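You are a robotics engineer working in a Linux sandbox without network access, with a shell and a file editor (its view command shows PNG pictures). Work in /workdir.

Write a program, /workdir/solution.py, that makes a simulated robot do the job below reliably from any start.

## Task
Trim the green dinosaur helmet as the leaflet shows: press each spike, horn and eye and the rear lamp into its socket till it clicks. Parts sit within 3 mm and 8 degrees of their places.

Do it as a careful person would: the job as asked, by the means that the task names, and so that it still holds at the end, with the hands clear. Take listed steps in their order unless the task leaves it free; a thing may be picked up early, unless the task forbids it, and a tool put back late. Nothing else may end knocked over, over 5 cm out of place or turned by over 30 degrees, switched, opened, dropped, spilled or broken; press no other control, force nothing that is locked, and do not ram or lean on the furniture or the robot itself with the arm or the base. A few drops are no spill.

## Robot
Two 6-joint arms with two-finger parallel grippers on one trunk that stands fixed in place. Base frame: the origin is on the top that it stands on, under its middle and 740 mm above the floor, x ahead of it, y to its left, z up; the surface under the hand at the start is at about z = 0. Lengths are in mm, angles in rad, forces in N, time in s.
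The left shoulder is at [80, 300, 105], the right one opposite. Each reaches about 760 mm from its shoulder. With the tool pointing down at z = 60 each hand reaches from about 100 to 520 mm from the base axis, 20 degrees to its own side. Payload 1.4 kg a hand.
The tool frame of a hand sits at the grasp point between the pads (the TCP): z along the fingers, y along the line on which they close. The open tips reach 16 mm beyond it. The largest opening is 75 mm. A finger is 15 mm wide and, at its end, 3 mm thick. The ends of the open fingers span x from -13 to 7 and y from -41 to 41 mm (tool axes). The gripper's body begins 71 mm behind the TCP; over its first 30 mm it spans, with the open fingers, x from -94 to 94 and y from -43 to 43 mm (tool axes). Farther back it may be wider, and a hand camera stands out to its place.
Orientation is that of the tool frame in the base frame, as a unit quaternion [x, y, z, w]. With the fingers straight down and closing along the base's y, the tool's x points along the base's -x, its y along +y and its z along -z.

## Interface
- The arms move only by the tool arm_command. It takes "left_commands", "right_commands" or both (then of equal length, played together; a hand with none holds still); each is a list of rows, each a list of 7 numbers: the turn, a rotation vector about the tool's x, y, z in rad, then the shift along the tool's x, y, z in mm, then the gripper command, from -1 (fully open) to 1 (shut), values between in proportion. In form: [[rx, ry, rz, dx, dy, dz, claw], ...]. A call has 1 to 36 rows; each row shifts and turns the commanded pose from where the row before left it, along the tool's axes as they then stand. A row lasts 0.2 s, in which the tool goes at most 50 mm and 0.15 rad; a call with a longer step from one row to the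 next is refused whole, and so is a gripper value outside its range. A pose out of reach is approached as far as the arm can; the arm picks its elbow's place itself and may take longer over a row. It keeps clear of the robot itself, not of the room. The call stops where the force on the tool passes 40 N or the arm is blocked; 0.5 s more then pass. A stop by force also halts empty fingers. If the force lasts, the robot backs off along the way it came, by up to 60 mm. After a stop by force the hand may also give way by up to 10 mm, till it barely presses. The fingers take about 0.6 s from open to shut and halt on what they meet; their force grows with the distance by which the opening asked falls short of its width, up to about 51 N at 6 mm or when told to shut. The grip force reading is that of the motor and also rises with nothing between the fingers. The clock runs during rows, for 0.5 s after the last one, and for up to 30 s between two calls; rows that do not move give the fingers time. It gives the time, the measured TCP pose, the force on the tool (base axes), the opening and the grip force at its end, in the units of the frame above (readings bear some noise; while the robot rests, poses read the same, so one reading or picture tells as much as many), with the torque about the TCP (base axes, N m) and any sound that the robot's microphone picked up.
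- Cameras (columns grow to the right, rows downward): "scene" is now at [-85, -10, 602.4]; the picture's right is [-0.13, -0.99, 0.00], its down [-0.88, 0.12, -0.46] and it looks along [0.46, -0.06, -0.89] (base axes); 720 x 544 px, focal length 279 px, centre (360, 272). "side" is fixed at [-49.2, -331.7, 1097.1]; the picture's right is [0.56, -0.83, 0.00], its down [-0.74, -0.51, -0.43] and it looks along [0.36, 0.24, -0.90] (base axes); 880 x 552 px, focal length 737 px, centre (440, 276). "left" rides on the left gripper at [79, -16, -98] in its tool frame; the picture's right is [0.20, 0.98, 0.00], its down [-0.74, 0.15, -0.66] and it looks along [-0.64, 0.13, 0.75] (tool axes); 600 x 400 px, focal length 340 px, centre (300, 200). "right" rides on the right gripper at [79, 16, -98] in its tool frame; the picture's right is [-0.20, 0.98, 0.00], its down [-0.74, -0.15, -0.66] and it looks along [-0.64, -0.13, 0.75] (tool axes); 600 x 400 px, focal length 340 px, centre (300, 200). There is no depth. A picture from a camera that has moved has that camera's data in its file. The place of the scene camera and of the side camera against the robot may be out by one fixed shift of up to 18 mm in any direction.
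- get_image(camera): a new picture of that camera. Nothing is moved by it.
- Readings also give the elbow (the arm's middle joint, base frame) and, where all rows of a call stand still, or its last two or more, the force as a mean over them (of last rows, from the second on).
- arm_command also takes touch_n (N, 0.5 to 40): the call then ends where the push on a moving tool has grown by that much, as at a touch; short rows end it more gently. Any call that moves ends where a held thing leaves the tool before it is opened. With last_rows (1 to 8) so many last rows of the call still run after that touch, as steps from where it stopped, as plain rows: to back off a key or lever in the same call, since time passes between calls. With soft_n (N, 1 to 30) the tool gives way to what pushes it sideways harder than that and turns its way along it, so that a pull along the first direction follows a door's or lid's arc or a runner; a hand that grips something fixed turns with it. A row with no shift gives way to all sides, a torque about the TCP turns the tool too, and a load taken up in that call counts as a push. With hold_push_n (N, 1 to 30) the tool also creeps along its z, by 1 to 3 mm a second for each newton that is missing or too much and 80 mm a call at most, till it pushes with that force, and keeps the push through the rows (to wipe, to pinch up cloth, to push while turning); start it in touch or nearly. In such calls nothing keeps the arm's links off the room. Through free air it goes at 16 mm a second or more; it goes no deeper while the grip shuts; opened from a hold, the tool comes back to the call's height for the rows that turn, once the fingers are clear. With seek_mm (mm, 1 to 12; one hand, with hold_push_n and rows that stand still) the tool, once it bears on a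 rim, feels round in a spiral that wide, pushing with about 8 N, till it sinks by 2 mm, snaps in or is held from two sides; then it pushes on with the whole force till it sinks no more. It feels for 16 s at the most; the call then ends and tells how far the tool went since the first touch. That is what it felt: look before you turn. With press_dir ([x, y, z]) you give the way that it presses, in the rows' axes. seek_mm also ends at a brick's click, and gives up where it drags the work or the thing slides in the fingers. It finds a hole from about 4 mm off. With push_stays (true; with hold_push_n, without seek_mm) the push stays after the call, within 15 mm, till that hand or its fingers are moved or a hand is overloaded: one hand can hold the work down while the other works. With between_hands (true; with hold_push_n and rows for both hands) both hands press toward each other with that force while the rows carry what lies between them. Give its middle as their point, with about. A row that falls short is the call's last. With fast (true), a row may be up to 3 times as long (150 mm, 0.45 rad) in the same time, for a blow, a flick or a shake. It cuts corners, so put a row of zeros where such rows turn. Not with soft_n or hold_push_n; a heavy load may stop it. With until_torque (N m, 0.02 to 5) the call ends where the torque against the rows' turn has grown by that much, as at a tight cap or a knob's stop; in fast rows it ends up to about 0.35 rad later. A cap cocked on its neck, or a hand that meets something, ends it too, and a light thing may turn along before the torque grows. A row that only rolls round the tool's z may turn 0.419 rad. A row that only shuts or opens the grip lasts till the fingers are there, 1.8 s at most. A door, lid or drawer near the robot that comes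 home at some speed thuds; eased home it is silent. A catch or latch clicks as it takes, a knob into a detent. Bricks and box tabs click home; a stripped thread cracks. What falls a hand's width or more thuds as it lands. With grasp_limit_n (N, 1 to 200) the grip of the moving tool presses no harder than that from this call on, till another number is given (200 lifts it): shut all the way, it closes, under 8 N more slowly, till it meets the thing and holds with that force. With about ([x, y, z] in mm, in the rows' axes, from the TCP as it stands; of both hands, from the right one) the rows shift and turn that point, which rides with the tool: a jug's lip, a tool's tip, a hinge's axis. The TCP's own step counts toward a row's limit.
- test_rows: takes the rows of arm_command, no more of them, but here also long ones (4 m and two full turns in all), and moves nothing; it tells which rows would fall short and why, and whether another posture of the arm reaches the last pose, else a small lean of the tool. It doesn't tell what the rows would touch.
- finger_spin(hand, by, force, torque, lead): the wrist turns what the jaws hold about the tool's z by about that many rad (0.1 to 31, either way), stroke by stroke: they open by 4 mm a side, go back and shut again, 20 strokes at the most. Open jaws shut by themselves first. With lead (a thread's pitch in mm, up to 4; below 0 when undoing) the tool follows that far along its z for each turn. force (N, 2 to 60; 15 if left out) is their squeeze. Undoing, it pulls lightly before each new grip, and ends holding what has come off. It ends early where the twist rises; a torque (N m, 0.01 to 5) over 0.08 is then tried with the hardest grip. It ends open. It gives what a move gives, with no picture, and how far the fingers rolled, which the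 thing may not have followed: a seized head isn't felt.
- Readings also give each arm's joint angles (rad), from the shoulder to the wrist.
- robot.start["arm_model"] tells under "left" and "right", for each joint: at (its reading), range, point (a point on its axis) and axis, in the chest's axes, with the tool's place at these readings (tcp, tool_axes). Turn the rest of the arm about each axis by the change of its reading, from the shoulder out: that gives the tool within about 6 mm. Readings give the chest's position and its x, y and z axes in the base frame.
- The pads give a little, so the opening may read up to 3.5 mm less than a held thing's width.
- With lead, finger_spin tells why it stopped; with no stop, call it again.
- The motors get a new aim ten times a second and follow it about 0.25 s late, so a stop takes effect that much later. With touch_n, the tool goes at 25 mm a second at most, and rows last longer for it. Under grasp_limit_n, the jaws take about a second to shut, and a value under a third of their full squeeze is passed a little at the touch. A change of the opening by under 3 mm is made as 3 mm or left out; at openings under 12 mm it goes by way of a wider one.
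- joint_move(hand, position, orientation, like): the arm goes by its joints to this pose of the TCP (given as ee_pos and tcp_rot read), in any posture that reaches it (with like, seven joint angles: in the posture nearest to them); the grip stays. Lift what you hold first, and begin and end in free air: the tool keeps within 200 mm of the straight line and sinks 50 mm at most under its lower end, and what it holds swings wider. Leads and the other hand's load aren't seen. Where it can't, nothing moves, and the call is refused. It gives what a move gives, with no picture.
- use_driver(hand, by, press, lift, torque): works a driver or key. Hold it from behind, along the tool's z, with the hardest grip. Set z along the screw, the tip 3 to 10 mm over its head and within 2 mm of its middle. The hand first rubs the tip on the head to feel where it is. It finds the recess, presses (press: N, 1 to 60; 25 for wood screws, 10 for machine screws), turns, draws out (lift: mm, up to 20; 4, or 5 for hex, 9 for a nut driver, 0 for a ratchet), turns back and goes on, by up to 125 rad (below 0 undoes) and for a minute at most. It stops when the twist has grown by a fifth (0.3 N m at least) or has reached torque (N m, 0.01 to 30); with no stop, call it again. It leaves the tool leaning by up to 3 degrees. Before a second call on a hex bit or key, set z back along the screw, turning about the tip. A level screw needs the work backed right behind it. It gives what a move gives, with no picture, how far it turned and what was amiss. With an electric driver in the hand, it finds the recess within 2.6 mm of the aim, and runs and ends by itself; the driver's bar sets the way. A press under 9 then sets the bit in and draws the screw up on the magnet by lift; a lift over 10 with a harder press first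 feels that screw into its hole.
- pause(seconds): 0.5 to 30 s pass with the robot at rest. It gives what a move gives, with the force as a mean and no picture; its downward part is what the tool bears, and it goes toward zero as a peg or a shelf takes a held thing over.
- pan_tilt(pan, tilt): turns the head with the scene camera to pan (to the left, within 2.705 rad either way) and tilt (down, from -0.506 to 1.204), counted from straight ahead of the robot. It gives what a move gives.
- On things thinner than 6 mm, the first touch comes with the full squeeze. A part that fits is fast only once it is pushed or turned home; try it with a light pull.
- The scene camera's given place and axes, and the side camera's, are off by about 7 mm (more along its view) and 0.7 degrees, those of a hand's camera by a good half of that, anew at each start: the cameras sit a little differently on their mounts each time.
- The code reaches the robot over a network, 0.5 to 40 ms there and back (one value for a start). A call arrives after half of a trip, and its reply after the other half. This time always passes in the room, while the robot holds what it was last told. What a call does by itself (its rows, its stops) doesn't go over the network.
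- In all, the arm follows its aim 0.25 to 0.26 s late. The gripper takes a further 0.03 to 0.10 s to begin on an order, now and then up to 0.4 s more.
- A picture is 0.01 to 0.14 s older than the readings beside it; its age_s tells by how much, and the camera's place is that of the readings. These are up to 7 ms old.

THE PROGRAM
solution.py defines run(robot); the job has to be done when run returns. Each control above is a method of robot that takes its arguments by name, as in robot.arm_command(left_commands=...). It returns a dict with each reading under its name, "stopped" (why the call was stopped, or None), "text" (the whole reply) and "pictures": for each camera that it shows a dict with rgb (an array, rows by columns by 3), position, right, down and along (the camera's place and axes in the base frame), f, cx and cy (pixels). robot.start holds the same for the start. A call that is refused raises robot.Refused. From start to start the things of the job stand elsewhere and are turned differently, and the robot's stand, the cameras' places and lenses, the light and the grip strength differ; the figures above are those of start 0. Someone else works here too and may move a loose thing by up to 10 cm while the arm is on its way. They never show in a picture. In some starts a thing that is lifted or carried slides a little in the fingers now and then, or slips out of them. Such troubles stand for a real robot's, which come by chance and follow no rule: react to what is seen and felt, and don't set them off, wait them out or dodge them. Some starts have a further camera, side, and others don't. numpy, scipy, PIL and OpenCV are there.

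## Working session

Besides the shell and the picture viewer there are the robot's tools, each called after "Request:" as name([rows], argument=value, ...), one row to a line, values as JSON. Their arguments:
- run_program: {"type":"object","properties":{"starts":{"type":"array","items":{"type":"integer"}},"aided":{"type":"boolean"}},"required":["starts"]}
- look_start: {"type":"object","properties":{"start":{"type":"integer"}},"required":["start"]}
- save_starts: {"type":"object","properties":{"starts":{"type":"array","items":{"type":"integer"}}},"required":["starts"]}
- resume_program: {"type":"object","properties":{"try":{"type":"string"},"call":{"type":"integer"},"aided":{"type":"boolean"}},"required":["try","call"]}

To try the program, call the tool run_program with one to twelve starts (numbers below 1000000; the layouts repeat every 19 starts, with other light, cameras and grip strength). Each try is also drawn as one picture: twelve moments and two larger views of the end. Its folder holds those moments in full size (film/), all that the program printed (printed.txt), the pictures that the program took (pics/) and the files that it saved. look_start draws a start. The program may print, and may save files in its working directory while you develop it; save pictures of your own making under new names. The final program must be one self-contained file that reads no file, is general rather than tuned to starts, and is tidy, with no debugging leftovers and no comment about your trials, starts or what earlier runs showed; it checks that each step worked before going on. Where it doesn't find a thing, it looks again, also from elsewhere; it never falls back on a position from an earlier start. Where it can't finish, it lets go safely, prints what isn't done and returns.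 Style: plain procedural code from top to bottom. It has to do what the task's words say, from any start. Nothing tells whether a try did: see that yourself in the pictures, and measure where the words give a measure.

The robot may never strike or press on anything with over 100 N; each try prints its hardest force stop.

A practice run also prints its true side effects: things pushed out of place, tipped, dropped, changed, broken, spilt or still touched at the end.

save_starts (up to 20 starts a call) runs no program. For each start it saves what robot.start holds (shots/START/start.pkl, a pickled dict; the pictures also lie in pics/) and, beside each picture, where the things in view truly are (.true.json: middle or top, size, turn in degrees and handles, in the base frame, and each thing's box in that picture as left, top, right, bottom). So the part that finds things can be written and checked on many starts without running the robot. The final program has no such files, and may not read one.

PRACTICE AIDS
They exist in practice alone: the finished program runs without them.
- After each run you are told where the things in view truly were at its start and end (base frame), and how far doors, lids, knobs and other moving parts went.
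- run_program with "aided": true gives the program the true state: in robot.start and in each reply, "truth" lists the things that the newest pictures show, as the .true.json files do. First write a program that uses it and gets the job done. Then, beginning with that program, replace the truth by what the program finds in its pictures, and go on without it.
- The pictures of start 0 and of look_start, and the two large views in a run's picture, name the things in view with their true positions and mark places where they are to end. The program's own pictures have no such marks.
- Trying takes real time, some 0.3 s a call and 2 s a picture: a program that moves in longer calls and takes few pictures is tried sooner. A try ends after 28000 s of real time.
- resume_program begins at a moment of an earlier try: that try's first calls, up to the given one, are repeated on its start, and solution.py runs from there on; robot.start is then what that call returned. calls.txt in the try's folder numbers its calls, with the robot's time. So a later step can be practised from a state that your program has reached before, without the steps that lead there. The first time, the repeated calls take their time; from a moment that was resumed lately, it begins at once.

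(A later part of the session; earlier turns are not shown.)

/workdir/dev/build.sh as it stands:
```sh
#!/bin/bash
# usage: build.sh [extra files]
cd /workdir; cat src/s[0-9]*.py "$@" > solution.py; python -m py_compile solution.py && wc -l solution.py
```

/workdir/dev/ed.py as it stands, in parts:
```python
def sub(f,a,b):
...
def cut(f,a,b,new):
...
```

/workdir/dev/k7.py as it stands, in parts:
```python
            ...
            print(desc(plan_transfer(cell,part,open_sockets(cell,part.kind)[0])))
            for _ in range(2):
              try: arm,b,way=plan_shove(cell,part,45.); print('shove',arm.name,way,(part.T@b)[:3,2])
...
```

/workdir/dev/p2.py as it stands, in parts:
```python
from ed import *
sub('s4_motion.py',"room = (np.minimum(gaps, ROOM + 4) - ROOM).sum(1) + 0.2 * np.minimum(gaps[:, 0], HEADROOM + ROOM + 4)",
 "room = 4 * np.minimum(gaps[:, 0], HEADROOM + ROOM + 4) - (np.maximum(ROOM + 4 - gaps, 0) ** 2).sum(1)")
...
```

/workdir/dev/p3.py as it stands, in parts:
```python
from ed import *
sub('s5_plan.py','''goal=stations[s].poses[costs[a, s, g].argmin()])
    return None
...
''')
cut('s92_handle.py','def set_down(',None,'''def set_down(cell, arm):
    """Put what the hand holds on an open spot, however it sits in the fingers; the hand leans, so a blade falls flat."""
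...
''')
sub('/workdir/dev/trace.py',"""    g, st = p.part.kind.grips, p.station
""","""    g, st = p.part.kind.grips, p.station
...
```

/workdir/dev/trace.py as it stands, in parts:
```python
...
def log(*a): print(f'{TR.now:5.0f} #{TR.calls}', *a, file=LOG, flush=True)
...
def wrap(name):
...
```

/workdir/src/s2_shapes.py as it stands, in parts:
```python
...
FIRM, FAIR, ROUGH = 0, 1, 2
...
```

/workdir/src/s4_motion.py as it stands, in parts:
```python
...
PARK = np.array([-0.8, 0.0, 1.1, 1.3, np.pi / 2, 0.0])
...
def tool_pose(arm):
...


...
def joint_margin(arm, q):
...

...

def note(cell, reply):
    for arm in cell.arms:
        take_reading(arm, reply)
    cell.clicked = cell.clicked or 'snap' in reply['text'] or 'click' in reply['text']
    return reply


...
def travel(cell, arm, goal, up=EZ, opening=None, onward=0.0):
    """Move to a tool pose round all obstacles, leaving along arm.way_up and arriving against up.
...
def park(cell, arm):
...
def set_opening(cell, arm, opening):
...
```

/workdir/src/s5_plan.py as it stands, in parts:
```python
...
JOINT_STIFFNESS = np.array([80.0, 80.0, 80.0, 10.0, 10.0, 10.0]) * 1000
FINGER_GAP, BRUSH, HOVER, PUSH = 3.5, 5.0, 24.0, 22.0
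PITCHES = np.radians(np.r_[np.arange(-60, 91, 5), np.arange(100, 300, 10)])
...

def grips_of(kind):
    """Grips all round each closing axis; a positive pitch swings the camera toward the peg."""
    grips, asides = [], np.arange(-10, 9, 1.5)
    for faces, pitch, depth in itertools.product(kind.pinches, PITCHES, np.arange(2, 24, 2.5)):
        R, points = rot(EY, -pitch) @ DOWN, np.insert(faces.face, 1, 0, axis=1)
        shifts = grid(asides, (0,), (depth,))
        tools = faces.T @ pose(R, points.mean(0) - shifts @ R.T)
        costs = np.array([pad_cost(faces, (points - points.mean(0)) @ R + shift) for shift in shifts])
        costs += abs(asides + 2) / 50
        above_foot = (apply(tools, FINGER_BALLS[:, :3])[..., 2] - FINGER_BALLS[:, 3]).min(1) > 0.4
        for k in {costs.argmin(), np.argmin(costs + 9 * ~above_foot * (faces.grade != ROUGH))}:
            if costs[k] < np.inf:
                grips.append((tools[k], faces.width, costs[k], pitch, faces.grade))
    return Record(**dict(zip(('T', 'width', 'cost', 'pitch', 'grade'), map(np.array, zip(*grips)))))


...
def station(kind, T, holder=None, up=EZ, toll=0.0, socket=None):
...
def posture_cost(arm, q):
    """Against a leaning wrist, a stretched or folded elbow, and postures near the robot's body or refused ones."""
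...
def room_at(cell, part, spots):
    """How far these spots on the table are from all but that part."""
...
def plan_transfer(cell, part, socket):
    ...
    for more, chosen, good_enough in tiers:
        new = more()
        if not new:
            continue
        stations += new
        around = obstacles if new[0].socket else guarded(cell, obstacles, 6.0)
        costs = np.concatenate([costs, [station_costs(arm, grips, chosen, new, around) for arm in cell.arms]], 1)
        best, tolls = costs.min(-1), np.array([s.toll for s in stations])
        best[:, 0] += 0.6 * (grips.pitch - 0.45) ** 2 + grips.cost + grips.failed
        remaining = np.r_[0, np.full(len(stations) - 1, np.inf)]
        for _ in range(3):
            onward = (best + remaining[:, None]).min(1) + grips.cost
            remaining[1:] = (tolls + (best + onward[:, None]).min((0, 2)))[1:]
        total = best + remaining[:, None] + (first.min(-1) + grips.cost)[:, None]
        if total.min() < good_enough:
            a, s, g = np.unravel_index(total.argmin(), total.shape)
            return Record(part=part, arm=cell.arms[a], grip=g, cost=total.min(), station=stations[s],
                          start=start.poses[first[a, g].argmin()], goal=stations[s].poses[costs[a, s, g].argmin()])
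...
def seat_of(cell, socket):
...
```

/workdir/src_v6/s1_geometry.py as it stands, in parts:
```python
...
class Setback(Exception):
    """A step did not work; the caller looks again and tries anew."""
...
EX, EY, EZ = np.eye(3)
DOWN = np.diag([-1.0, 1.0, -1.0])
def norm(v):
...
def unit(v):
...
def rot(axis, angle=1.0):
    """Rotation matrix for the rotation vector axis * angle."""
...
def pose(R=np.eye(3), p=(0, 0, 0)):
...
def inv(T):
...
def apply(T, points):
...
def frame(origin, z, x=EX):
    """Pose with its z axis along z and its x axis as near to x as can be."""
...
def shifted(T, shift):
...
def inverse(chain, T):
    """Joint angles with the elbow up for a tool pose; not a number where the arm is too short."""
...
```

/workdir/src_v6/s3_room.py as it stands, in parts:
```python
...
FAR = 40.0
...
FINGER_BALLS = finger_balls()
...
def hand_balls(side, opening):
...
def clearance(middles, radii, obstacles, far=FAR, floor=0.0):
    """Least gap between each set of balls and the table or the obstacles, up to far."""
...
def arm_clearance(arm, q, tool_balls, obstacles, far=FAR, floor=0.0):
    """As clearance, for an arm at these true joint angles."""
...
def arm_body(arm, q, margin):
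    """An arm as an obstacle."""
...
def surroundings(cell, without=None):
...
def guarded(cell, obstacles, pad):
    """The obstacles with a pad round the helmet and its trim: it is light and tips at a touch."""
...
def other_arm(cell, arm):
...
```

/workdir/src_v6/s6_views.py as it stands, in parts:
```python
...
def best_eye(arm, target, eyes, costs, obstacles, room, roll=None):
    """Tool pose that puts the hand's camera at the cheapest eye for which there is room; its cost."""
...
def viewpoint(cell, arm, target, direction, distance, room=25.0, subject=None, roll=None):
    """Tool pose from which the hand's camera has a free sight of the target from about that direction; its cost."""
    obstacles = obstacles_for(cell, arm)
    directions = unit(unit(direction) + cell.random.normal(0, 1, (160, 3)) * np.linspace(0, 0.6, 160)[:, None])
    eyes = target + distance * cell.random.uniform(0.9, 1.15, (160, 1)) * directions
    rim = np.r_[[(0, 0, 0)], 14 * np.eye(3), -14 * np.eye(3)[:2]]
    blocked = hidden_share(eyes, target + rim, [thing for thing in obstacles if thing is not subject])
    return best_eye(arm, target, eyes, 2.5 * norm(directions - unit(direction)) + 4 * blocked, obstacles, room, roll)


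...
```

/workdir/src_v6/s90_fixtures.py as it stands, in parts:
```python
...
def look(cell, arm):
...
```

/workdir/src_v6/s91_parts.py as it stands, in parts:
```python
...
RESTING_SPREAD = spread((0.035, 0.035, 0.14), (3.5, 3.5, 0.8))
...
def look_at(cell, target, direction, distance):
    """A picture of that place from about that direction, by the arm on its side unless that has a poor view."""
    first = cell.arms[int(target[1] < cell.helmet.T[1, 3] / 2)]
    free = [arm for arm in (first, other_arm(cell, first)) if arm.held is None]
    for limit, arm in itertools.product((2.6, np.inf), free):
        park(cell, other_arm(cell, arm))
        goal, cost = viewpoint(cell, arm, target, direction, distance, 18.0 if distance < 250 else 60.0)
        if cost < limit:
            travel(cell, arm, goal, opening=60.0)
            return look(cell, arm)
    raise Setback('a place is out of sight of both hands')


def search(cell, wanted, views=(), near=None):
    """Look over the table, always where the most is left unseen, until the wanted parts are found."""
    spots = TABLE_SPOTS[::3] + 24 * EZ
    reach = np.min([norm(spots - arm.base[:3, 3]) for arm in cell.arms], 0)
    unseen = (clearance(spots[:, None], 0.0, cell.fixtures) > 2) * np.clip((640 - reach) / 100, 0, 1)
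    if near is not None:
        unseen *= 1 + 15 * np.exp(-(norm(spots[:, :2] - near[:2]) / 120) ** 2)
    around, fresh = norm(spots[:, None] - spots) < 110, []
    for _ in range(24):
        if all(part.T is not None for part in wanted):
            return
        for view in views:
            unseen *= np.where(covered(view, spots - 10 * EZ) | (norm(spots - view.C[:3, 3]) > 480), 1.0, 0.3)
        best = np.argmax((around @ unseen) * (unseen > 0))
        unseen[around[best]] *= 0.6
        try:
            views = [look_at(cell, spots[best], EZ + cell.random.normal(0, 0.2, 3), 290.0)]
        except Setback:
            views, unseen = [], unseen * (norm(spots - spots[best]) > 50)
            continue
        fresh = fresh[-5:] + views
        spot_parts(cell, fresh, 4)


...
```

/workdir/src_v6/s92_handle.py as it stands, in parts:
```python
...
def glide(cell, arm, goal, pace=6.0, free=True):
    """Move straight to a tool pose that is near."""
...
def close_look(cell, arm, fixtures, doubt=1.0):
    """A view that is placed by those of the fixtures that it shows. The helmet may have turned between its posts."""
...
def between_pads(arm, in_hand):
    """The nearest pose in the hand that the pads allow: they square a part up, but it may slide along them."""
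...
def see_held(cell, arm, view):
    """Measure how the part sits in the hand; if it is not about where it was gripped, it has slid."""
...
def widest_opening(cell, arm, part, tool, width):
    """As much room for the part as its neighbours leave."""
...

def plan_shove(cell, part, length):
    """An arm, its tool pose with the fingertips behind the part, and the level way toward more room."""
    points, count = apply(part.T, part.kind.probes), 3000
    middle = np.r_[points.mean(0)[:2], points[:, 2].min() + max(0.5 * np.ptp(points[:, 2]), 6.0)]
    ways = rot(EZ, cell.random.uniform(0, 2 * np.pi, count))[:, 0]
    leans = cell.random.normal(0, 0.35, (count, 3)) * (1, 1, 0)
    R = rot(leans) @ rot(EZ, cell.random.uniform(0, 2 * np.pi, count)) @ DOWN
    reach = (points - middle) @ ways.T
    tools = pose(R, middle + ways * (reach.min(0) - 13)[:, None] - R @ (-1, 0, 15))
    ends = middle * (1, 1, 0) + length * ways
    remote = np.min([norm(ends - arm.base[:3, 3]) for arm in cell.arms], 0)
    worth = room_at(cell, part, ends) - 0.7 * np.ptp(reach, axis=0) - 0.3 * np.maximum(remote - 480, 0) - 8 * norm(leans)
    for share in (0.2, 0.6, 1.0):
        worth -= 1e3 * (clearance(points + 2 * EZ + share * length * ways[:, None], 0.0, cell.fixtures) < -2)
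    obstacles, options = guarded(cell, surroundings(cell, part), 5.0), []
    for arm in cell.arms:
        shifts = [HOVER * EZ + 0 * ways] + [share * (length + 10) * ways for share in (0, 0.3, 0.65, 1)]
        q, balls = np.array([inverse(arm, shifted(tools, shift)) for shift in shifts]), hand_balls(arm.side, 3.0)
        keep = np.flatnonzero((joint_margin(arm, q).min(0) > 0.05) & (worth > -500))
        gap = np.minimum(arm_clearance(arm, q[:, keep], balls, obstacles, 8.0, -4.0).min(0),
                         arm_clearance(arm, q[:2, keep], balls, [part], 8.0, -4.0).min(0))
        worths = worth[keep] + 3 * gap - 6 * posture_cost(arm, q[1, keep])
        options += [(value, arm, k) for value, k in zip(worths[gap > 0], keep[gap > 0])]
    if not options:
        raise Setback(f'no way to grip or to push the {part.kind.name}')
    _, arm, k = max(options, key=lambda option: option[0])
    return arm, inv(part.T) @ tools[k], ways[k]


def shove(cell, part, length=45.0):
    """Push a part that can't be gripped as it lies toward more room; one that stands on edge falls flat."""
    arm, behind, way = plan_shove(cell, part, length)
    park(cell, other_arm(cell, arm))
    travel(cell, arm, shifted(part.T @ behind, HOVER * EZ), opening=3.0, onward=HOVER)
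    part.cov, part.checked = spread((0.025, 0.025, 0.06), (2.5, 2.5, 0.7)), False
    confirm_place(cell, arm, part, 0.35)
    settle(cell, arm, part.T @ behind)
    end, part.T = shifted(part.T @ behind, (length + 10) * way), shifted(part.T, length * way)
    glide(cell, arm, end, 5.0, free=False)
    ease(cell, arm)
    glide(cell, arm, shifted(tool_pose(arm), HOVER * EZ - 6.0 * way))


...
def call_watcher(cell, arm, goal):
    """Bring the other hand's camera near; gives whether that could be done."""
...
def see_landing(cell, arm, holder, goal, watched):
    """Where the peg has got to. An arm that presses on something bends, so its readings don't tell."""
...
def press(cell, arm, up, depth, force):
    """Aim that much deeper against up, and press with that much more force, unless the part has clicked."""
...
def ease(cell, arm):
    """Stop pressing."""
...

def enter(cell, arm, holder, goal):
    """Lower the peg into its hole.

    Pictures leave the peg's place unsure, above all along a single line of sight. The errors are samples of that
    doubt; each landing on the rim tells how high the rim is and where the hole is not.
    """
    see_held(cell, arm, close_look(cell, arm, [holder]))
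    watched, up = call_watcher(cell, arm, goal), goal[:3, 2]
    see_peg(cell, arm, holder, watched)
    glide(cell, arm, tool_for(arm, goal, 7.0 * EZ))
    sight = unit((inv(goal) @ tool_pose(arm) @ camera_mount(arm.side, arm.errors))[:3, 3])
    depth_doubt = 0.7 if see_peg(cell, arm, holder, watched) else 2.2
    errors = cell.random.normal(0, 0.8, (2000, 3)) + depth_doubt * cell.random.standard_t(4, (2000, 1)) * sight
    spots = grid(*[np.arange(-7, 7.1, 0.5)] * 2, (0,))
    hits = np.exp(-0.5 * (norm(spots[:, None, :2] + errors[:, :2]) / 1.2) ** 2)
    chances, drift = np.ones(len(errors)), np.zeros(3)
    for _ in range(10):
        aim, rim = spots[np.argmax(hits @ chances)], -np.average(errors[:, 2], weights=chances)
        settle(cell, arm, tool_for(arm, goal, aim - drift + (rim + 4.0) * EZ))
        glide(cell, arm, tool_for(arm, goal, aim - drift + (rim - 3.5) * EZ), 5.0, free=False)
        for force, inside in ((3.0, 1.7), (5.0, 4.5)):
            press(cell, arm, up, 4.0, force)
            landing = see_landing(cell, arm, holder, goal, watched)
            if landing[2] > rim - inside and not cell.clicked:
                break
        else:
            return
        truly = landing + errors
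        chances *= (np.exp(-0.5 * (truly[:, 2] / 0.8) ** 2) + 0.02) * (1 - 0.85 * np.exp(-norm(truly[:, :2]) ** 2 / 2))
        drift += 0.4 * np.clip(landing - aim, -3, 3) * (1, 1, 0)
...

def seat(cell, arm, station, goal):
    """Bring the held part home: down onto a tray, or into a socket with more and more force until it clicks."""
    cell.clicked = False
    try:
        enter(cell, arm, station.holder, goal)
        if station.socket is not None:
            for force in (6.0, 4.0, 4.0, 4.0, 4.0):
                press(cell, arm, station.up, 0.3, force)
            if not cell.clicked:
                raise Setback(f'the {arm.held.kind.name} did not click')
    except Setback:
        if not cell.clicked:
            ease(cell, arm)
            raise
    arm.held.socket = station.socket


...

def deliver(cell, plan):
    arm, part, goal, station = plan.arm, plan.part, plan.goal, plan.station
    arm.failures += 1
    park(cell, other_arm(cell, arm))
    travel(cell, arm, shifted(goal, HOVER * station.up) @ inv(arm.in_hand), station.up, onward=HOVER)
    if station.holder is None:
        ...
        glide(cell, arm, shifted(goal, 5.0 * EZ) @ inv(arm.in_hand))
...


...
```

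View /tmp/v.png

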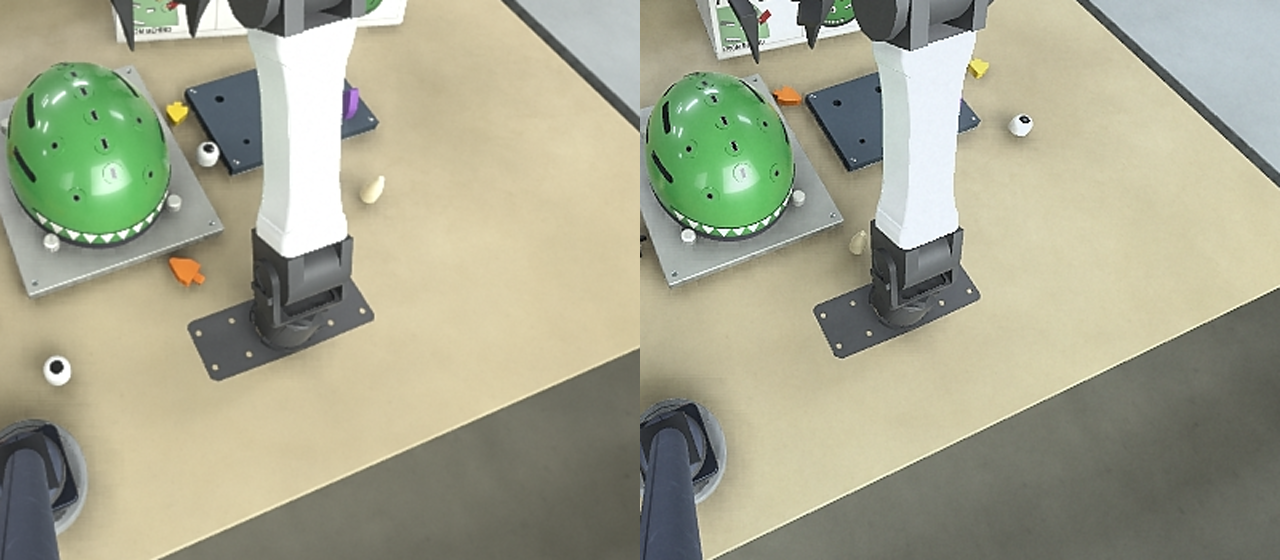

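```bash
cd /workdir/dev; export OMP_NUM_THREADS=1; python - <<'E'
from ed import *
# latch state
sub('s4_motion.py',"""    cell.clicked = cell.clicked or 'snap' in reply['text'] or 'click' in reply['text']
""","""    for sound in re.findall(r'snap|click|pop', reply['text']):
        cell.clicked = sound != 'pop'
""")
sub('s4_motion.py',"""def note(cell, reply):
""",'''def note(cell, reply):
    """Take the readings, and listen: a part snaps as it latches and pops as it comes loose again."""
''')
# tip level
sub('s5_plan.py',"""def grips_of(kind):""",'''def tip_level(tools):
    """How high over a part's foot the fingers end, for tool poses in its frame."""
    return (apply(tools[..., None, :, :], FINGER_BALLS[:, :3])[..., 2] - FINGER_BALLS[:, 3]).min(-1)


def grips_of(kind):''')
E
grep -n "def apply" -A6 ../src/s1_geometry.py; grep -n "def shifted" -A6 ../src/s1_geometry.py;  grep -n "def nudged" -A6 ../src/s1_geometry.py; grep -h -B0 -i "click\|pop" ../runs/026_start21/calls.txt | head -3; sed -n 1,3p ../runs/026_start21/calls.txt | cut -c1-200
```

```text
63:def apply(T, points):
64-    return np.asarray(points, float) @ np.swapaxes(T[..., :3, :3], -1, -2) + (
65-        T[..., None, :3, 3] if np.ndim(points) > 1 else T[..., :3, 3])
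66-
67-
68-def frame(origin, z, x=EX):
69-    """Pose with its z axis along z and its x axis as near to x as can be."""
75:def shifted(T, shift):
76-    return pose(T[..., :3, :3], T[..., :3, 3] + shift)
77-
78-
79-def nudged(T, step):
80-    """T turned about its own origin by step[:3] and shifted by step[3:], both in base axes."""
81-    return pose(rot(step[..., :3]) @ T[..., :3, :3], T[..., :3, 3] + step[..., 3:])
79:def nudged(T, step):
80-    """T turned about its own origin by step[:3] and shifted by step[3:], both in base axes."""
81-    return pose(rot(step[..., :3]) @ T[..., :3, :3], T[..., :3, 3] + step[..., 3:])
82-
83-
84-def step_between(A, B):
85-    """The step that nudges A to B."""
1 0.8 s joint_move
2 4.5 s arm_command
3 5.2 s joint_move
```

```bash
cd /workdir/dev; export OMP_NUM_THREADS=1; python - <<'E'
from ed import *
sub('s5_plan.py',"apply(tools[..., None, :, :], FINGER_BALLS","apply(tools, FINGER_BALLS")
sub('s5_plan.py',"""        above_foot = (apply(tools, FINGER_BALLS[:, :3])[..., 2] - FINGER_BALLS[:, 3]).min(1) > 0.4
        for k in {costs.argmin(), np.argmin(costs + 9 * ~above_foot * (faces.grade != ROUGH))}:
""","""        for k in {costs.argmin(), np.argmin(costs + 9 * (tip_level(tools) < 0.4) * (faces.grade != ROUGH))}:
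""")
sub('s5_plan.py',"FINGER_GAP, BRUSH, HOVER, PUSH = 3.5, 5.0, 24.0, 22.0","FINGER_GAP, TIP_LEVEL, BRUSH, HOVER, PUSH = 3.5, 2.5, 5.0, 24.0, 22.0")
sub('s5_plan.py',"""        best[:, 0] += 0.6 * (grips.pitch - 0.45) ** 2 + grips.cost + grips.failed
""","""        best[:, 0] += 0.6 * (grips.pitch - 0.45) ** 2 + 0.4 * np.maximum(TIP_LEVEL - tip_level(grips.T), 0)
        best[:, 0] += grips.cost + grips.failed
""")
sub('s92_handle.py',"def enter(cell, arm, holder, goal):","def enter(cell, arm, holder, goal, watched):")
sub('s92_handle.py',"""    see_held(cell, arm, close_look(cell, arm, [holder]))
    watched, up = call_watcher(cell, arm, goal), goal[:3, 2]
    see_peg""","""    see_peg""")
sub('s92_handle.py',"            press(cell, arm, up, 4.0, force)","            press(cell, arm, goal[:3, 2], 4.0, force)")
cut('s92_handle.py',"def seat(cell","def deliver(",'''def open_fingers(cell, arm):
    """Stop pressing and, if the hand is shut, open it as far as there is room."""
    if arm.claw == 1.0:
        ease(cell, arm)
        width = max(arm.opening + 1, arm.held.kind.grips.width[arm.grip])
        set_opening(cell, arm, widest_opening(cell, arm, arm.held, tool_pose(arm), width))


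def press_home(cell, arm, goal, watched):
    """Press harder and harder until the part has clicked and stays so with the fingers open.

    Fingertips that bear on the shell keep it from that, so between the tries it is gripped anew, higher up.
    """
    up, rising = goal[:3, 2], (6.0, 4.0, 4.0, 4.0, 4.0)
    for forces in (rising if tip_level(inv(arm.in_hand)) > -1.0 else (), (8.0, *rising), (8.0, 18.0), (8.0, 22.0)):
        for force in forces:
            press(cell, arm, up, 0.3, force)
        ease(cell, arm)
        if not cell.clicked and see_landing(cell, arm, cell.helmet, goal, watched)[2] > -5.0:
            break
        place, lack = tool_pose(arm) @ arm.in_hand, TIP_LEVEL - tip_level(inv(arm.in_hand))
        open_fingers(cell, arm)
        if cell.clicked:
            return
        glide(cell, arm, shifted(place @ inv(arm.in_hand), np.clip(lack, 0.5, 7.0) * up))
        arm.gripped = arm.in_hand = between_pads(arm, inv(tool_pose(arm)) @ place)
        set_opening(cell, arm, 0.0)
    raise Setback(f'the {arm.held.kind.name} did not click')


def draw_out(cell, arm, up):
    """Take a part back by small steps: it may yet catch, and the helmet would be lifted by it."""
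    ease(cell, arm)
    start = tool_pose(arm)
    for height in (2.0, 5.0, 9.0, 14.0):
        if cell.clicked:
            return
        arm.claw = 1.0
        glide(cell, arm, shifted(start, height * up), free=False)
        if cell.clicked:
            glide(cell, arm, start, free=False)


def seat(cell, arm, station, goal):
    """Bring the held part home: down onto a tray, or into a socket until it clicks."""
    cell.clicked = False
    see_held(cell, arm, close_look(cell, arm, [station.holder]))
    watched = call_watcher(cell, arm, goal)
    try:
        enter(cell, arm, station.holder, goal, watched)
        if station.socket is not None:
            press_home(cell, arm, goal, watched)
    except Setback:
        draw_out(cell, arm, station.up)
        if not cell.clicked:
            raise
    arm.held.socket = station.socket


def let_go(cell, arm):
    """Open the hand and draw it off the part."""
    open_fingers(cell, arm)
    part, tool = arm.held, tool_pose(arm)
    part.T = tool @ arm.in_hand if part.socket is None else seat_of(cell, part.socket)
    part.cov, part.checked, arm.held = RESTING_SPREAD, False, None
    glide(cell, arm, shifted(tool, HOVER * arm.way_up))


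''')
cut('s6_views.py',"    directions = unit(unit(direction) + cell","    rim = np.r_","""    scatter = np.linspace(0, 1.2, 320)
    directions = unit(unit(direction) + cell.random.normal(0, 1, (320, 3)) * scatter[:, None])
    stretch = 0.9 + cell.random.uniform(0, 1, 320) * np.maximum(0.6 * scatter, 0.25)
    eyes = target + (distance * stretch)[:, None] * directions
""")
sub('s6_views.py',"""    return best_eye(arm, target, eyes, 2.5 * norm(directions - unit(direction)) + 4 * blocked, obstacles, room, roll)
""","""    costs = 2.5 * norm(directions - unit(direction)) + 2 * np.maximum(stretch - 1.15, 0) + 4 * blocked
    return best_eye(arm, target, eyes, costs, obstacles, room, roll)
""")
cut('s91_parts.py',"    first = cell.arms[int(target[1]","\n\ndef search(","""    first, options = cell.arms[int(target[1] < cell.helmet.T[1, 3] / 2)], [(None, np.inf, None)]
    for arm in (first, other_arm(cell, first)):
        if arm.held is None and options[-1][1] > 2.6:
            park(cell, other_arm(cell, arm))
            options.append((*viewpoint(cell, arm, target, direction, distance, 18.0 if distance < 250 else 60.0), arm))
    goal, _, arm = min(options, key=lambda option: option[1])
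    if goal is None:
        raise Setback('a place is out of sight of both hands')
    travel(cell, arm, goal, opening=60.0)
    return look(cell, arm)
""")
sub('s92_handle.py',"apply(part.T, part.kind.probes), 3000","apply(part.T, part.kind.probes), 12000")
sub('s92_handle.py',"cell.random.normal(0, 0.35, (count, 3))","cell.random.normal(0, 0.42, (count, 3))")
sub('s92_handle.py',"""    remote = np.min([norm(ends - arm.base[:3, 3]) for arm in cell.arms], 0)
    worth = room_at(cell, part, ends) - 0.7 * np.ptp(reach, axis=0) - 0.3 * np.maximum(remote - 480, 0) - 8 * norm(leans)
""","""    remote, room = np.min([norm(ends - arm.base[:3, 3]) for arm in cell.arms], 0), room_at(cell, part, ends)
    worth = room - 0.7 * np.ptp(reach, axis=0) - 0.3 * np.maximum(remote - 480, 0) - 8 * norm(leans)
    worth -= 1e3 * (room < min(room_at(cell, part, middle[None] * (1, 1, 0))[0] - 3, 30))
""")
sub('s92_handle.py',"""        gap = np.minimum(arm_clearance(arm, q[:, keep], balls, obstacles, 8.0, -4.0).min(0),
""","""        keep = keep[np.argsort(-worth[keep])[:3000]]
        around = obstacles + [arm_body(other_arm(cell, arm), PARK, 0.0)]
        gap = np.minimum(arm_clearance(arm, q[:, keep], balls, around, 8.0, -4.0).min(0),
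""")
E
grep -n "def best_eye" -A3 ../src/s6_views.py | head -3; time python k7.py 026_41 026_49
```

```text
39:def best_eye(arm, target, eyes, costs, obstacles, room, roll=None):
40-    """Tool pose that puts the hand's camera at the cheapest eye for which there is room; its cost."""
41-    over_fingers = rot(EX, -0.17 - 25 / norm(eyes - target).mean())
026_41 medium spike [ 143.54 -224.99    6.28] [0.82 0.58 0.03] [-0.03 -0.01  1.  ]
left 3
  w29 p-55 7.3 post 2.5 [ 77.  41.  75.  36.  71. -34.] {'floor': 2, 'helmet': 8, 'jig': 5, 'stand': 2}
right 0
medium spike left w29 p-55 c4.3 ->T 14.8
shove left [-0.14  0.99  0.  ] [ 0.24 -0.5  -0.83]
shove left [-0. -1.  0.] [ 0.13 -0.37 -0.92]
[3.8, 3.5, 3.3, 4.6, 3.5, 5.1, 3.8, 5.7, 4.4, 3.7, 4.0, 2.9]
[2.8, 3.6, 2.8, 4.1, 3.0, 3.6, 3.1, 4.0, 3.0, 3.0, 2.7, 3.3]
026_49 horn [ 142.16 -287.15   26.44] [ 0.01 -0.    1.  ] [ 0.12  0.99 -0.  ]
left 0
right 5
  w19 p-40 16.7 post 3.4 [-31.  11. 139.  70.  77.  16.] {'floor': 11, 'own': -3, 'jig': 8, 'stand': 13, 'tray1': 5}
horn right w19 p-40 c0.9 ->S 19.1
shove left [ 0.08 -1.    0.  ] [-0.09 -0.6  -0.79]
shove left [ 0.26 -0.97  0.  ] [ 0.05 -0.66 -0.75]
[3.7, 3.7, 3.7, 5.1, 4.0, 5.8, 4.8, 6.2, 5.1, 4.3, 5.1, 2.5]
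[inf, inf, inf, inf, inf, inf, inf, inf, inf, inf, inf, inf]
real	0m25.878s
user	0m24.331s
sys	0m1.528s
```

```bash
cd /workdir/dev; export OMP_NUM_THREADS=1; python - <<'E'
from ed import *
sub('s92_handle.py',"""    remote, room = np.min([norm(ends - arm.base[:3, 3]) for arm in cell.arms], 0), room_at(cell, part, ends)
    worth = room - 0.7 * np.ptp(reach, axis=0) - 0.3 * np.maximum(remote - 480, 0) - 8 * norm(leans)
""","""    remote, room = np.min([norm((ends - arm.base[:3, 3])[:, :2]) for arm in cell.arms], 0), room_at(cell, part, ends)
    worth = room - 0.7 * np.ptp(reach, axis=0) - 0.4 * abs(remote - np.clip(remote, 180, 470)) - 8 * norm(leans)
""")
open('trace.py','a').write('''
@wrap('open_fingers')
def _(old, cell, arm):
    if arm.claw == 1.0: log('  OPEN', f'tip {tip_level(inv(arm.in_hand)):.1f}', 'clicked' if cell.clicked else '')
    old(cell, arm)
@wrap('draw_out')
def _(old, cell, arm, up):
    log('  DRAWOUT'); old(cell, arm, up)
''')
E
python k7.py 026_41 | grep shove; cat sm.py; cat tr.sh; cd ..; dev/build.sh dev/trace.py; python -m pyflakes solution.py 2>/dev/null | head
```

```text
shove left [-0.14  0.99  0.  ] [ 0.24 -0.5  -0.83]
shove left [-0. -1.  0.] [ 0.13 -0.37 -0.92]
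import sys,re,glob
# usage: sm.py 016 [starts...] [-a]: compact story; without -a only troubles
run=sys.argv[1];allp='-a' in sys.argv;S=[a for a in sys.argv[2:] if a!='-a']
for d in sorted(glob.glob(f'/workdir/runs/{run}_start*'),key=lambda d:int(d.split('start')[-1])):
    s=d.split('start')[-1]
    if S and s not in S: continue
    items=[];taps=[]
    for l in open(d+'/trace.txt'):
        m=re.match(r'\s*(\d+) #(\d+) +(.*)',l)
        if not m:
            items.append([l.rstrip()[:150],1,0]);continue
        n,t=m.group(2),m.group(3)
        t=t.replace(' spike','').replace('right','R').replace('left','L')
        if t.startswith('PICK'): items.append([f"#{n} "+re.sub(r' ->.*','',t[5:]),0,0])
        elif t.startswith('DELIVER'):
            if not items or '->' in items[-1][0] or items[-1][1]: items.append([f"#{n} again",0,0])
            items[-1][0]+=f" #{n}"+re.search(r' ->\w',t).group(0)
        elif t.startswith('TAP'): items[-1][2]+=1
        elif t.startswith(('SETBACK','SETDOWN','Traceback')) or 'thud' in t:
            t=t.replace('SETBACK ','').replace('the ','')[:70]
            if not items: items.append(['',0,0])
            if t not in items[-1][0]: items[-1][0]+=f' !#{n} {t}'
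            items[-1][1]=1
        elif t.startswith('SURVEY'): items.append([t,'[]' not in t,0])
    print(f'== {s}',open(d+'/printed.txt').read().strip().split('\n')[-1][:60],'taps',''.join(str(min(i[2],9)) for i in items if i[2]))
    for t,bad,k in items:
        if bad or allp or k>4: print('  ',t[:260],f'[{k}]' if k else '')
#!/bin/bash
# tr.sh 016_0 from to [grep pattern]
awk -v a=$2 -v b=$3 '{n=substr($2,2)+0} n>=a&&n<=b' /workdir/runs/${1/_/_start}/trace.txt | grep -E "${4:-.}" | grep -v PRINT | cut -c7-${W:-175} | sed 's/  */ /g; s/\[ /[/g'
2409 solution.py
```

```bash
cd /workdir/dev; export OMP_NUM_THREADS=1; python - <<'E'
from ed import *
cut('s92_handle.py',"def plan_shove(","def shove(",'''def rate_shoves(cell, arm, part, tries, length):
    """Tool poses with the fingertips behind the part, level ways, worths and gaps for tries of (way, roll, lean)."""
    points, ways, leans = apply(part.T, part.kind.probes), rot(EZ, tries[:, 0])[:, 0], tries[:, 2:] @ (EX, EY)
    spot, R = points.mean(0) * (1, 1, 0), rot(leans) @ rot(EZ, tries[:, 1]) @ DOWN
    reach, height = (points - spot) @ ways.T, points[:, 2].min() + max(0.5 * np.ptp(points[:, 2]), 6.0)
    tools = pose(R, spot + height * EZ + ways * (reach.min(0) - 13)[:, None] - R @ (-1, 0, 15))
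    shifts = [HOVER * EZ + 0 * ways] + [share * (length + 10) * ways for share in (0, 0.3, 0.65, 1)]
    q, balls = np.array([inverse(arm, shifted(tools, shift)) for shift in shifts]), hand_balls(arm.side, 3.0)
    room = room_at(cell, part, np.r_[[spot], spot + length * ways])
    usable = (joint_margin(arm, q).min(0) > 0.05) & (room[1:] > min(room[0] - 3, 30))
    for share in (0.2, 0.6, 1.0):
        usable &= clearance(points + 2 * EZ + share * length * ways[:, None], 0.0, cell.fixtures) > -2
    obstacles = guarded(cell, surroundings(cell, part), 5.0) + [arm_body(other_arm(cell, arm), PARK, 0.0)]
    gaps, costs = np.full(len(tries), -FAR), np.full(len(tries), np.inf)
    if usable.any():
        gaps[usable] = np.minimum(arm_clearance(arm, q[:, usable], balls, obstacles, 8.0, -4.0).min(0),
                                  arm_clearance(arm, q[:2, usable], balls, [part], 8.0, -4.0).min(0))
        costs[usable] = 6 * posture_cost(arm, q[1, usable])
    remote = np.min([norm((spot + length * ways - each.base[:3, 3])[:, :2]) for each in cell.arms], 0)
    costs += 0.7 * np.ptp(reach, axis=0) + 0.4 * abs(remote - np.clip(remote, 180, 470)) + 8 * norm(leans)
    return tools, ways, room[1:] + 3 * gaps - costs, gaps


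def plan_shove(cell, part, length):
    """An arm, its tool pose in the part's frame and the way toward more room; the best tries are varied further."""
    options = []
    for arm in cell.arms:
        tries = cell.random.normal(0, (9, 9, 0.42, 0.42), (4000, 4))
        for _ in range(3):
            tools, ways, worths, gaps = rate_shoves(cell, arm, part, tries, length)
            options += [(worths[k], arm, inv(part.T) @ tools[k], ways[k]) for k in np.flatnonzero(gaps > 0)]
            tries = cell.random.normal(tries[np.argsort(-worths)[:100]].repeat(12, 0), 0.12)
    if not options:
        raise Setback(f'no way to grip or to push the {part.kind.name}')
    return max(options, key=lambda option: option[0])[1:]


''')
E
sed -i 's/for _ in range(2):/for _ in range(3):/; /for a in cell.arms: print/d' k7.py; time python k7.py 026_41 026_49| grep -i "shove\|way\|Error"
```

```text
shove left [-0.2   0.98  0.  ] [ 0.15 -0.46 -0.88]
shove left [-0.28  0.96  0.  ] [ 0.06 -0.45 -0.89]
shove left [-0.31  0.95  0.  ] [-0.01 -0.54 -0.84]
shove left [ 0.33 -0.94  0.  ] [-0.12 -0.68 -0.72]
shove left [ 0.32 -0.95  0.  ] [-0.24 -0.66 -0.71]
shove left [ 0.36 -0.93  0.  ] [-0.01 -0.65 -0.76]
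real	0m29.815s
user	0m27.845s
sys	0m1.952s
```

```bash
cd /workdir; dev/build.sh dev/trace.py; python -c "
import ast;ast.parse(open('solution.py').read())"; sed -i "s/or 'thud' in t:/or 'thud' in t or 'pop' in t or t.startswith('SHOVE'):/" dev/sm.py
```

```text
2414 solution.py
```

Request:
run_program(starts=[60,68,53,47,55,42])

```text
start 60: the program ran to its end; ended at 588 s after 333 calls; force stops 0; side effects: none; picture: runs/028_start60/film.png
truly, at the start (base frame, mm): small spike middle [221.0, 59.0, 6.0], turned -177.0 degrees; medium spike middle [150.0, -227.0, 6.0], turned 62.0 degrees; tall spike middle [358.0, 30.0, 33.0], turned -90.0 degrees; tall spike middle [283.0, -510.0, 33.0], turned -90.0 degrees; medium spike middle [179.0, 13.0, 6.0], turned 81.0 degrees; small spike middle [365.0, -313.0, 6.0], turned -168.0 degrees; dinosaur horn middle [536.0, 80.0, 25.0], turned 178.0 degrees; dinosaur horn middle [161.0, -473.0, 25.0], turned 123.0 degrees; dinosaur eye middle [90.0, -53.0, 16.0], turned 40.0 degrees; dinosaur eye middle [282.0, -315.0, 16.0], turned -45.0 degrees; rear lamp middle [394.0, -32.0, 15.0], turned -162.0 degrees; dinosaur helmet middle [320.0, -170.0, 78.0], turned -90.0 degrees; leaflet middle [553.0, -517.0, 133.0], turned -105.0 degrees
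truly, at the end (base frame, mm): small spike middle [221.0, 59.0, 6.0], turned -177.0 degrees; medium spike middle [150.0, -227.0, 6.0], turned 62.0 degrees; tall spike middle [292.0, -170.0, 154.0], turned -90.0 degrees; tall spike middle [327.0, -170.0, 157.0], turned -90.0 degrees; medium spike middle [260.0, -170.0, 138.0], turned 90.0 degrees; small spike middle [365.0, -313.0, 6.0], turned -168.0 degrees; dinosaur horn middle [536.0, 80.0, 25.0], turned 178.0 degrees; dinosaur eye middle [90.0, -53.0, 16.0], turned 40.0 degrees; dinosaur eye middle [282.0, -315.0, 16.0], turned -45.0 degrees; rear lamp middle [394.0, -32.0, 15.0], turned -162.0 degrees; leaflet middle [553.0, -517.0, 133.0], turned -105.0 degrees
real 999 sim 588 clicked 3

start 68: the program ran to its end; ended at 2859 s after 1858 calls; force stops 0; side effects: none; picture: runs/028_start68/film.png
truly, at the start (base frame, mm): small spike middle [180.0, 35.0, 6.0], turned -38.0 degrees; medium spike middle [406.0, -313.0, 6.0], turned -144.0 degrees; tall spike middle [358.0, 30.0, 33.0], turned -90.0 degrees; tall spike middle [283.0, -510.0, 33.0], turned -90.0 degrees; medium spike middle [450.0, 113.0, 6.0], turned 100.0 degrees; small spike middle [348.0, -614.0, 6.0], turned -165.0 degrees; dinosaur horn middle [319.0, -22.0, 25.0], turned 122.0 degrees; dinosaur horn middle [141.0, -286.0, 25.0], turned -152.0 degrees; dinosaur eye middle [219.0, 230.0, 16.0], turned -64.0 degrees; dinosaur eye middle [222.0, -593.0, 16.0], turned 54.0 degrees; rear lamp middle [256.0, -30.0, 11.0], turned -2.0 degrees; dinosaur helmet middle [320.0, -170.0, 78.0], turned -90.0 degrees; leaflet middle [593.0, -465.0, 133.0], turned -96.0 degrees
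truly, at the end (base frame, mm): small spike middle [388.0, -166.0, 130.0], turned 93.0 degrees; medium spike middle [358.0, -167.0, 147.0], turned 92.0 degrees; tall spike middle [324.0, -168.0, 157.0], turned -88.0 degrees; tall spike middle [288.0, -170.0, 154.0], turned 92.0 degrees; medium spike middle [256.0, -171.0, 138.0], turned -88.0 degrees; small spike middle [230.0, -172.0, 116.0], turned 93.0 degrees; dinosaur horn middle [276.0, -115.0, 133.0], turned 158.0 degrees; dinosaur horn middle [280.0, -225.0, 133.0], turned 150.0 degrees; dinosaur eye middle [228.0, -128.0, 93.0], turned -56.0 degrees; dinosaur eye middle [231.0, -217.0, 93.0], turned -94.0 degrees; rear lamp middle [414.0, -165.0, 103.0], turned -88.0 degrees; leaflet middle [593.0, -465.0, 133.0], turned -96.0 degrees
real 4253 sim 2859 clicked 11

start 53: the program ran to its end; ended at 1753 s after 1095 calls; force stops 0; side effects: none; picture: runs/028_start53/film.png
truly, at the start (base frame, mm): small spike middle [486.0, 151.0, 6.0], turned -15.0 degrees; medium spike middle [258.0, -372.0, 6.0], turned -92.0 degrees; tall spike middle [408.0, -20.0, 33.0], turned -90.0 degrees; tall spike middle [333.0, -560.0, 33.0], turned -90.0 degrees; medium spike middle [221.0, -54.0, 6.0], turned 59.0 degrees; small spike middle [476.0, -401.0, 6.0], turned -134.0 degrees; dinosaur horn middle [233.0, 115.0, 25.0], turned 138.0 degrees; dinosaur horn middle [214.0, -463.0, 25.0], turned -127.0 degrees; dinosaur eye middle [265.0, 39.0, 16.0], turned -142.0 degrees; dinosaur eye middle [315.0, -613.0, 16.0], turned -103.0 degrees; rear lamp middle [430.0, -80.0, 13.0], turned -147.0 degrees; dinosaur helmet middle [370.0, -220.0, 78.0], turned -90.0 degrees; leaflet middle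 [646.0, -521.0, 133.0], turned -99.0 degrees
truly, at the end (base frame, mm): small spike middle [438.0, -225.0, 130.0], turned -92.0 degrees; medium spike middle [307.0, -219.0, 138.0], turned -93.0 degrees; tall spike middle [374.0, -222.0, 157.0], turned -93.0 degrees; tall spike middle [338.0, -220.0, 154.0], turned -93.0 degrees; medium spike middle [408.0, -223.0, 147.0], turned -93.0 degrees; small spike middle [281.0, -217.0, 116.0], turned 87.0 degrees; dinosaur horn middle [331.0, -165.0, 133.0], turned -111.0 degrees; dinosaur horn middle [326.0, -275.0, 133.0], turned -95.0 degrees; dinosaur eye middle [278.0, -262.0, 93.0], turned 114.0 degrees; dinosaur eye middle [282.0, -173.0, 93.0], turned 113.0 degrees; rear lamp middle [464.0, -226.0, 103.0], turned -92.0 degrees; leaflet middle [646.0, -521.0, 133.0], turned -99.0 degrees; dinosaur helmet middle [368.0, -222.0, 78.0], turned -93.0 degrees
real 2658 sim 1753 clicked 11

start 47: the program ran to its end; ended at 1674 s after 1087 calls; force stops 0; side effects: none; picture: runs/028_start47/film.png
truly, at the start (base frame, mm): small spike middle [204.0, 94.0, 6.0], turned -111.0 degrees; medium spike middle [298.0, -561.0, 6.0], turned -110.0 degrees; tall spike middle [408.0, 80.0, 33.0], turned -90.0 degrees; tall spike middle [333.0, -460.0, 33.0], turned -90.0 degrees; medium spike middle [236.0, 167.0, 6.0], turned -54.0 degrees; small spike middle [319.0, -260.0, 6.0], turned 95.0 degrees; dinosaur horn middle [362.0, 325.0, 25.0], turned 54.0 degrees; dinosaur horn middle [185.0, -202.0, 10.0], turned 34.0 degrees; dinosaur eye middle [290.0, 300.0, 16.0], turned -63.0 degrees; dinosaur eye middle [472.0, -335.0, 16.0], turned -24.0 degrees; rear lamp middle [521.0, 217.0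, 15.0], turned -113.0 degrees; dinosaur helmet middle [370.0, -120.0, 78.0], turned -90.0 degrees; leaflet middle [609.0, -469.0, 133.0], turned -88.0 degrees
truly, at the end (base frame, mm): small spike middle [439.0, -125.0, 130.0], turned -93.0 degrees; medium spike middle [307.0, -118.0, 138.0], turned -93.0 degrees; tall spike middle [375.0, -121.0, 157.0], turned -93.0 degrees; tall spike middle [339.0, -120.0, 154.0], turned -93.0 degrees; medium spike middle [409.0, -123.0, 147.0], turned -93.0 degrees; small spike middle [281.0, -117.0, 116.0], turned -93.0 degrees; dinosaur horn middle [332.0, -64.0, 133.0], turned 124.0 degrees; dinosaur horn middle [326.0, -174.0, 133.0], turned -107.0 degrees; dinosaur eye middle [282.0, -72.0, 93.0], turned 41.0 degrees; dinosaur eye middle [278.0, -161.0, 93.0], turned 105.0 degrees; rear lamp middle [464.0, -126.0, 103.0], turned 87.0 degrees; leaflet middle [609.0, -469.0, 133.0], turned -88.0 degrees
real 2501 sim 1674 clicked 11

start 55: the program ran to its end; ended at 2282 s after 1422 calls; force stops 0; side effects: none; picture: runs/028_start55/film.png
truly, at the start (base frame, mm): small spike middle [213.0, 167.0, 6.0], turned -129.0 degrees; medium spike middle [228.0, -300.0, 13.0], turned 93.0 degrees; tall spike middle [408.0, 80.0, 33.0], turned -90.0 degrees; tall spike middle [333.0, -460.0, 33.0], turned -90.0 degrees; medium spike middle [239.0, 240.0, 6.0], turned -16.0 degrees; small spike middle [407.0, -543.0, 6.0], turned 58.0 degrees; dinosaur horn middle [493.0, 191.0, 25.0], turned 108.0 degrees; dinosaur horn middle [416.0, -264.0, 14.0], turned -7.0 degrees; dinosaur eye middle [252.0, 65.0, 16.0], turned -98.0 degrees; dinosaur eye middle [483.0, -297.0, 16.0], turned -6.0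 degrees; rear lamp middle [414.0, 275.0, 13.0], turned 110.0 degrees; leaflet middle [635.0, -437.0, 133.0], turned -96.0 degrees; dinosaur helmet middle [370.0, -120.0, 78.0], turned -90.0 degrees
truly, at the end (base frame, mm): small spike middle [281.0, -121.0, 116.0], turned 92.0 degrees; medium spike middle [409.0, -118.0, 147.0], turned -88.0 degrees; tall spike middle [374.0, -119.0, 157.0], turned -89.0 degrees; tall spike middle [339.0, -120.0, 154.0], turned -88.0 degrees; medium spike middle [307.0, -121.0, 138.0], turned 92.0 degrees; small spike middle [438.0, -117.0, 130.0], turned -88.0 degrees; dinosaur horn middle [327.0, -65.0, 133.0], turned -164.0 degrees; dinosaur horn middle [330.0, -175.0, 133.0], turned 12.0 degrees; dinosaur eye middle [281.0, -166.0, 93.0], turned -71.0 degrees; dinosaur eye middle [279.0, -77.0, 93.0], turned -95.0 degrees; rear lamp middle [464.0, -117.0, 103.0], turned -89.0 degrees; leaflet middle [635.0, -437.0, 133.0], turned -96.0 degrees
real 3412 sim 2282 clicked 11

start 42: the program ran to its end; ended at 1496 s after 933 calls; force stops 0; side effects: none; picture: runs/028_start42/film.png
truly, at the start (base frame, mm): small spike middle [203.0, -53.0, 6.0], turned 105.0 degrees; medium spike middle [287.0, -315.0, 6.0], turned 43.0 degrees; tall spike middle [408.0, 30.0, 33.0], turned -90.0 degrees; tall spike middle [333.0, -510.0, 33.0], turned -90.0 degrees; medium spike middle [129.0, 52.0, 6.0], turned -168.0 degrees; small spike middle [475.0, -449.0, 6.0], turned 126.0 degrees; dinosaur horn middle [345.0, 283.0, 25.0], turned 128.0 degrees; dinosaur horn middle [166.0, -306.0, 25.0], turned 168.0 degrees; dinosaur eye middle [275.0, 240.0, 16.0], turned 138.0 degrees; dinosaur eye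 middle [508.0, -537.0, 14.0], turned 93.0 degrees; rear lamp middle [590.0, -16.0, 15.0], turned 159.0 degrees; dinosaur helmet middle [370.0, -170.0, 78.0], turned -90.0 degrees; leaflet middle [614.0, -547.0, 133.0], turned -90.0 degrees
truly, at the end (base frame, mm): small spike middle [441.0, -172.0, 130.0], turned -92.0 degrees; medium spike middle [412.0, -171.0, 147.0], turned -93.0 degrees; tall spike middle [342.0, -167.0, 154.0], turned -94.0 degrees; tall spike middle [377.0, -169.0, 157.0], turned -93.0 degrees; medium spike middle [310.0, -165.0, 138.0], turned 87.0 degrees; small spike middle [284.0, -164.0, 116.0], turned 87.0 degrees; dinosaur horn middle [334.0, -111.0, 133.0], turned 51.0 degrees; dinosaur horn middle [328.0, -221.0, 133.0], turned -16.0 degrees; dinosaur eye middle [285.0, -119.0, 93.0], turned -126.0 degrees; dinosaur eye middle [280.0, -208.0, 93.0], turned 150.0 degrees; rear lamp middle [467.0, -174.0, 103.0], turned 86.0 degrees; leaflet middle [614.0, -547.0, 133.0], turned -90.0 degrees
real 2269 sim 1496 clicked 11
```

```bash
cd /workdir; python dev/sm.py 028; grep -c OPEN runs/028_*/trace.txt; grep -h "OPEN" runs/028_*/trace.txt | grep -v clicked | wc -l
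```

```text
== 42 real 2269 sim 1496 clicked 11 taps 111111111131112
   #716 eye L w27 p0 c0.4 #726 ->S !#759 something holds L arm back [1]
   #840 lamp R w22 p50 c0.9 #855 ->T !#856 something holds R arm back 
== 47 real 2501 sim 1674 clicked 11 taps 112112111211411
    !#90 a place is out of sight of both hands 
   #152 tall R w12 p35 c0.1 #163 ->S !#169 something holds L arm back [1]
   #203 medium R w27 p-45 c2.0 !#209 medium is not where it was 
   #528 small R w27 p50 c2.2 #541 ->H !#544 HEARD ['heard: thud'] !#544 R arm was stopped: stopped in row 32 (R hand): held thing L tool; comm 
   #785 horn R w19 p280 c0.0 #794 ->T !#797 R arm was stopped: stopped in row 24 (R hand): held thing L tool; comm 
   #810 horn L w19 p65 c0.6 #820 ->S !#845 L arm was stopped: stopped in row 3 (L hand): arm was blocked; command !#849 R arm would fall short !#854 something holds L arm back [1]
== 53 real 2658 sim 1753 clicked 11 taps 111111112121114
   #177 medium L w27 p-45 c2.0 !#182 medium is not where it was 
   #392 small R w27 p270 c0.6 #403 ->T !#404 something holds R arm back 
   #531 small L w27 p55 c2.2 !#541 fingers do not get down beside small 
   #898 lamp R w22 p35 c0.1 !#912 SETDOWN 
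   #933 lamp L w41 p70 c0.3 !#943 SETDOWN 
   #994 lamp L w22 p85 c1.0 #1003 ->S !#1006 something holds L arm back 
   #1006 again #1006 ->S !#1073 L arm was stopped: stopped in row 3 (L hand): arm was blocked; command !#1086 L arm was stopped: stopped in row 6 (L hand): arm was blocked; command [4]
== 55 real 3412 sim 2282 clicked 11 taps 11231111211119111
   #233 medium R w27 p-45 c2.0 #248 ->H !#251 R arm was stopped: stopped in row 6 (R hand): held thing L tool; comma 
   #315 medium L w12 p20 c0.1 #327 ->S !#374 something holds L arm back [3]
   #380 medium R w12 p220 c0.0 !#392 SETDOWN 
   #545 small R w12 p10 c0.0 #557 ->S !#563 something holds L arm back [1]
   #913 eye R w27 p30 c0.3 #926 ->S !#929 R arm was stopped: stopped in row 5 (R hand): held thing L tool; comma !#988 a place is out of sight of both hands 
   #1046 eye L w27 p75 c0.5 #1057 ->S !#1078 L arm was stopped: stopped in row 3 (L hand): arm was blocked; command !#1098 eye did not click [1]
   #1103 again #1103 ->S !#1200 peg did not find its hole [10]
   #1229 eye L w27 p80 c0.5 #1239 ->S !#1253 L arm was stopped: stopped in row 3 (L hand): arm was blocked; command !#1277 L arm was stopped: stopped in row 6 (L hand): arm was blocked; command [1]
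== 60 real 999 sim 588 clicked 3 taps 1111
   #265 medium L w29 p-55 c4.3 !#269 L arm would fall short 
   #269 medium L w29 p-60 c4.3 !#270 L arm would fall short !#270 SHOVE medium [ 127.3 -232.2    5.9] 
== 68 real 4253 sim 2859 clicked 11 taps 111111112111121991
   #75 tall R w12 p20 c0.0 #84 ->S !#87 R arm was stopped: stopped in row 6 (R hand): held thing L tool; comma 
   #149 tall R w27 p-50 c1.9 !#158 tall has slipped !#158 SETDOWN !#159 R arm was stopped: stopped in row 1 (R hand): held thing L tool; comma 
   #212 tall R w12 p10 c0.0 !#222 fingers do not get down beside tall 
   #486 medium R w27 p-45 c2.0 #500 ->H !#503 R arm was stopped: stopped in row 22 (R hand): held thing L tool; comm 
   #751 small R w27 p55 c2.2 #760 ->H !#763 R arm was stopped: stopped in row 17 (R hand): held thing L tool; comm 
   #808 small R w27 p50 c1.3 !#818 fingers do not get down beside small 
   #866 small R w12 p50 c0.2 #878 ->S !#884 something holds L arm back [1]
   #976 horn R w19 p-35 c0.4 !#980 R arm would fall short 
   #980 horn R w19 p-35 c0.4 !#981 R arm would fall short 
   #981 horn R w19 p-35 c0.4 !#982 R arm would fall short 
   #1255 lamp R w41 p65 c0.9 #1264 ->S !#1388 peg did not find its hole [10]
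   #1633 lamp R w41 p65 c0.9 #1645 ->S !#1772 peg did not find its hole [10]
runs/028_start42/trace.txt:20
runs/028_start47/trace.txt:20
runs/028_start53/trace.txt:25
runs/028_start55/trace.txt:29
runs/028_start60/trace.txt:4
runs/028_start68/trace.txt:38
43
```

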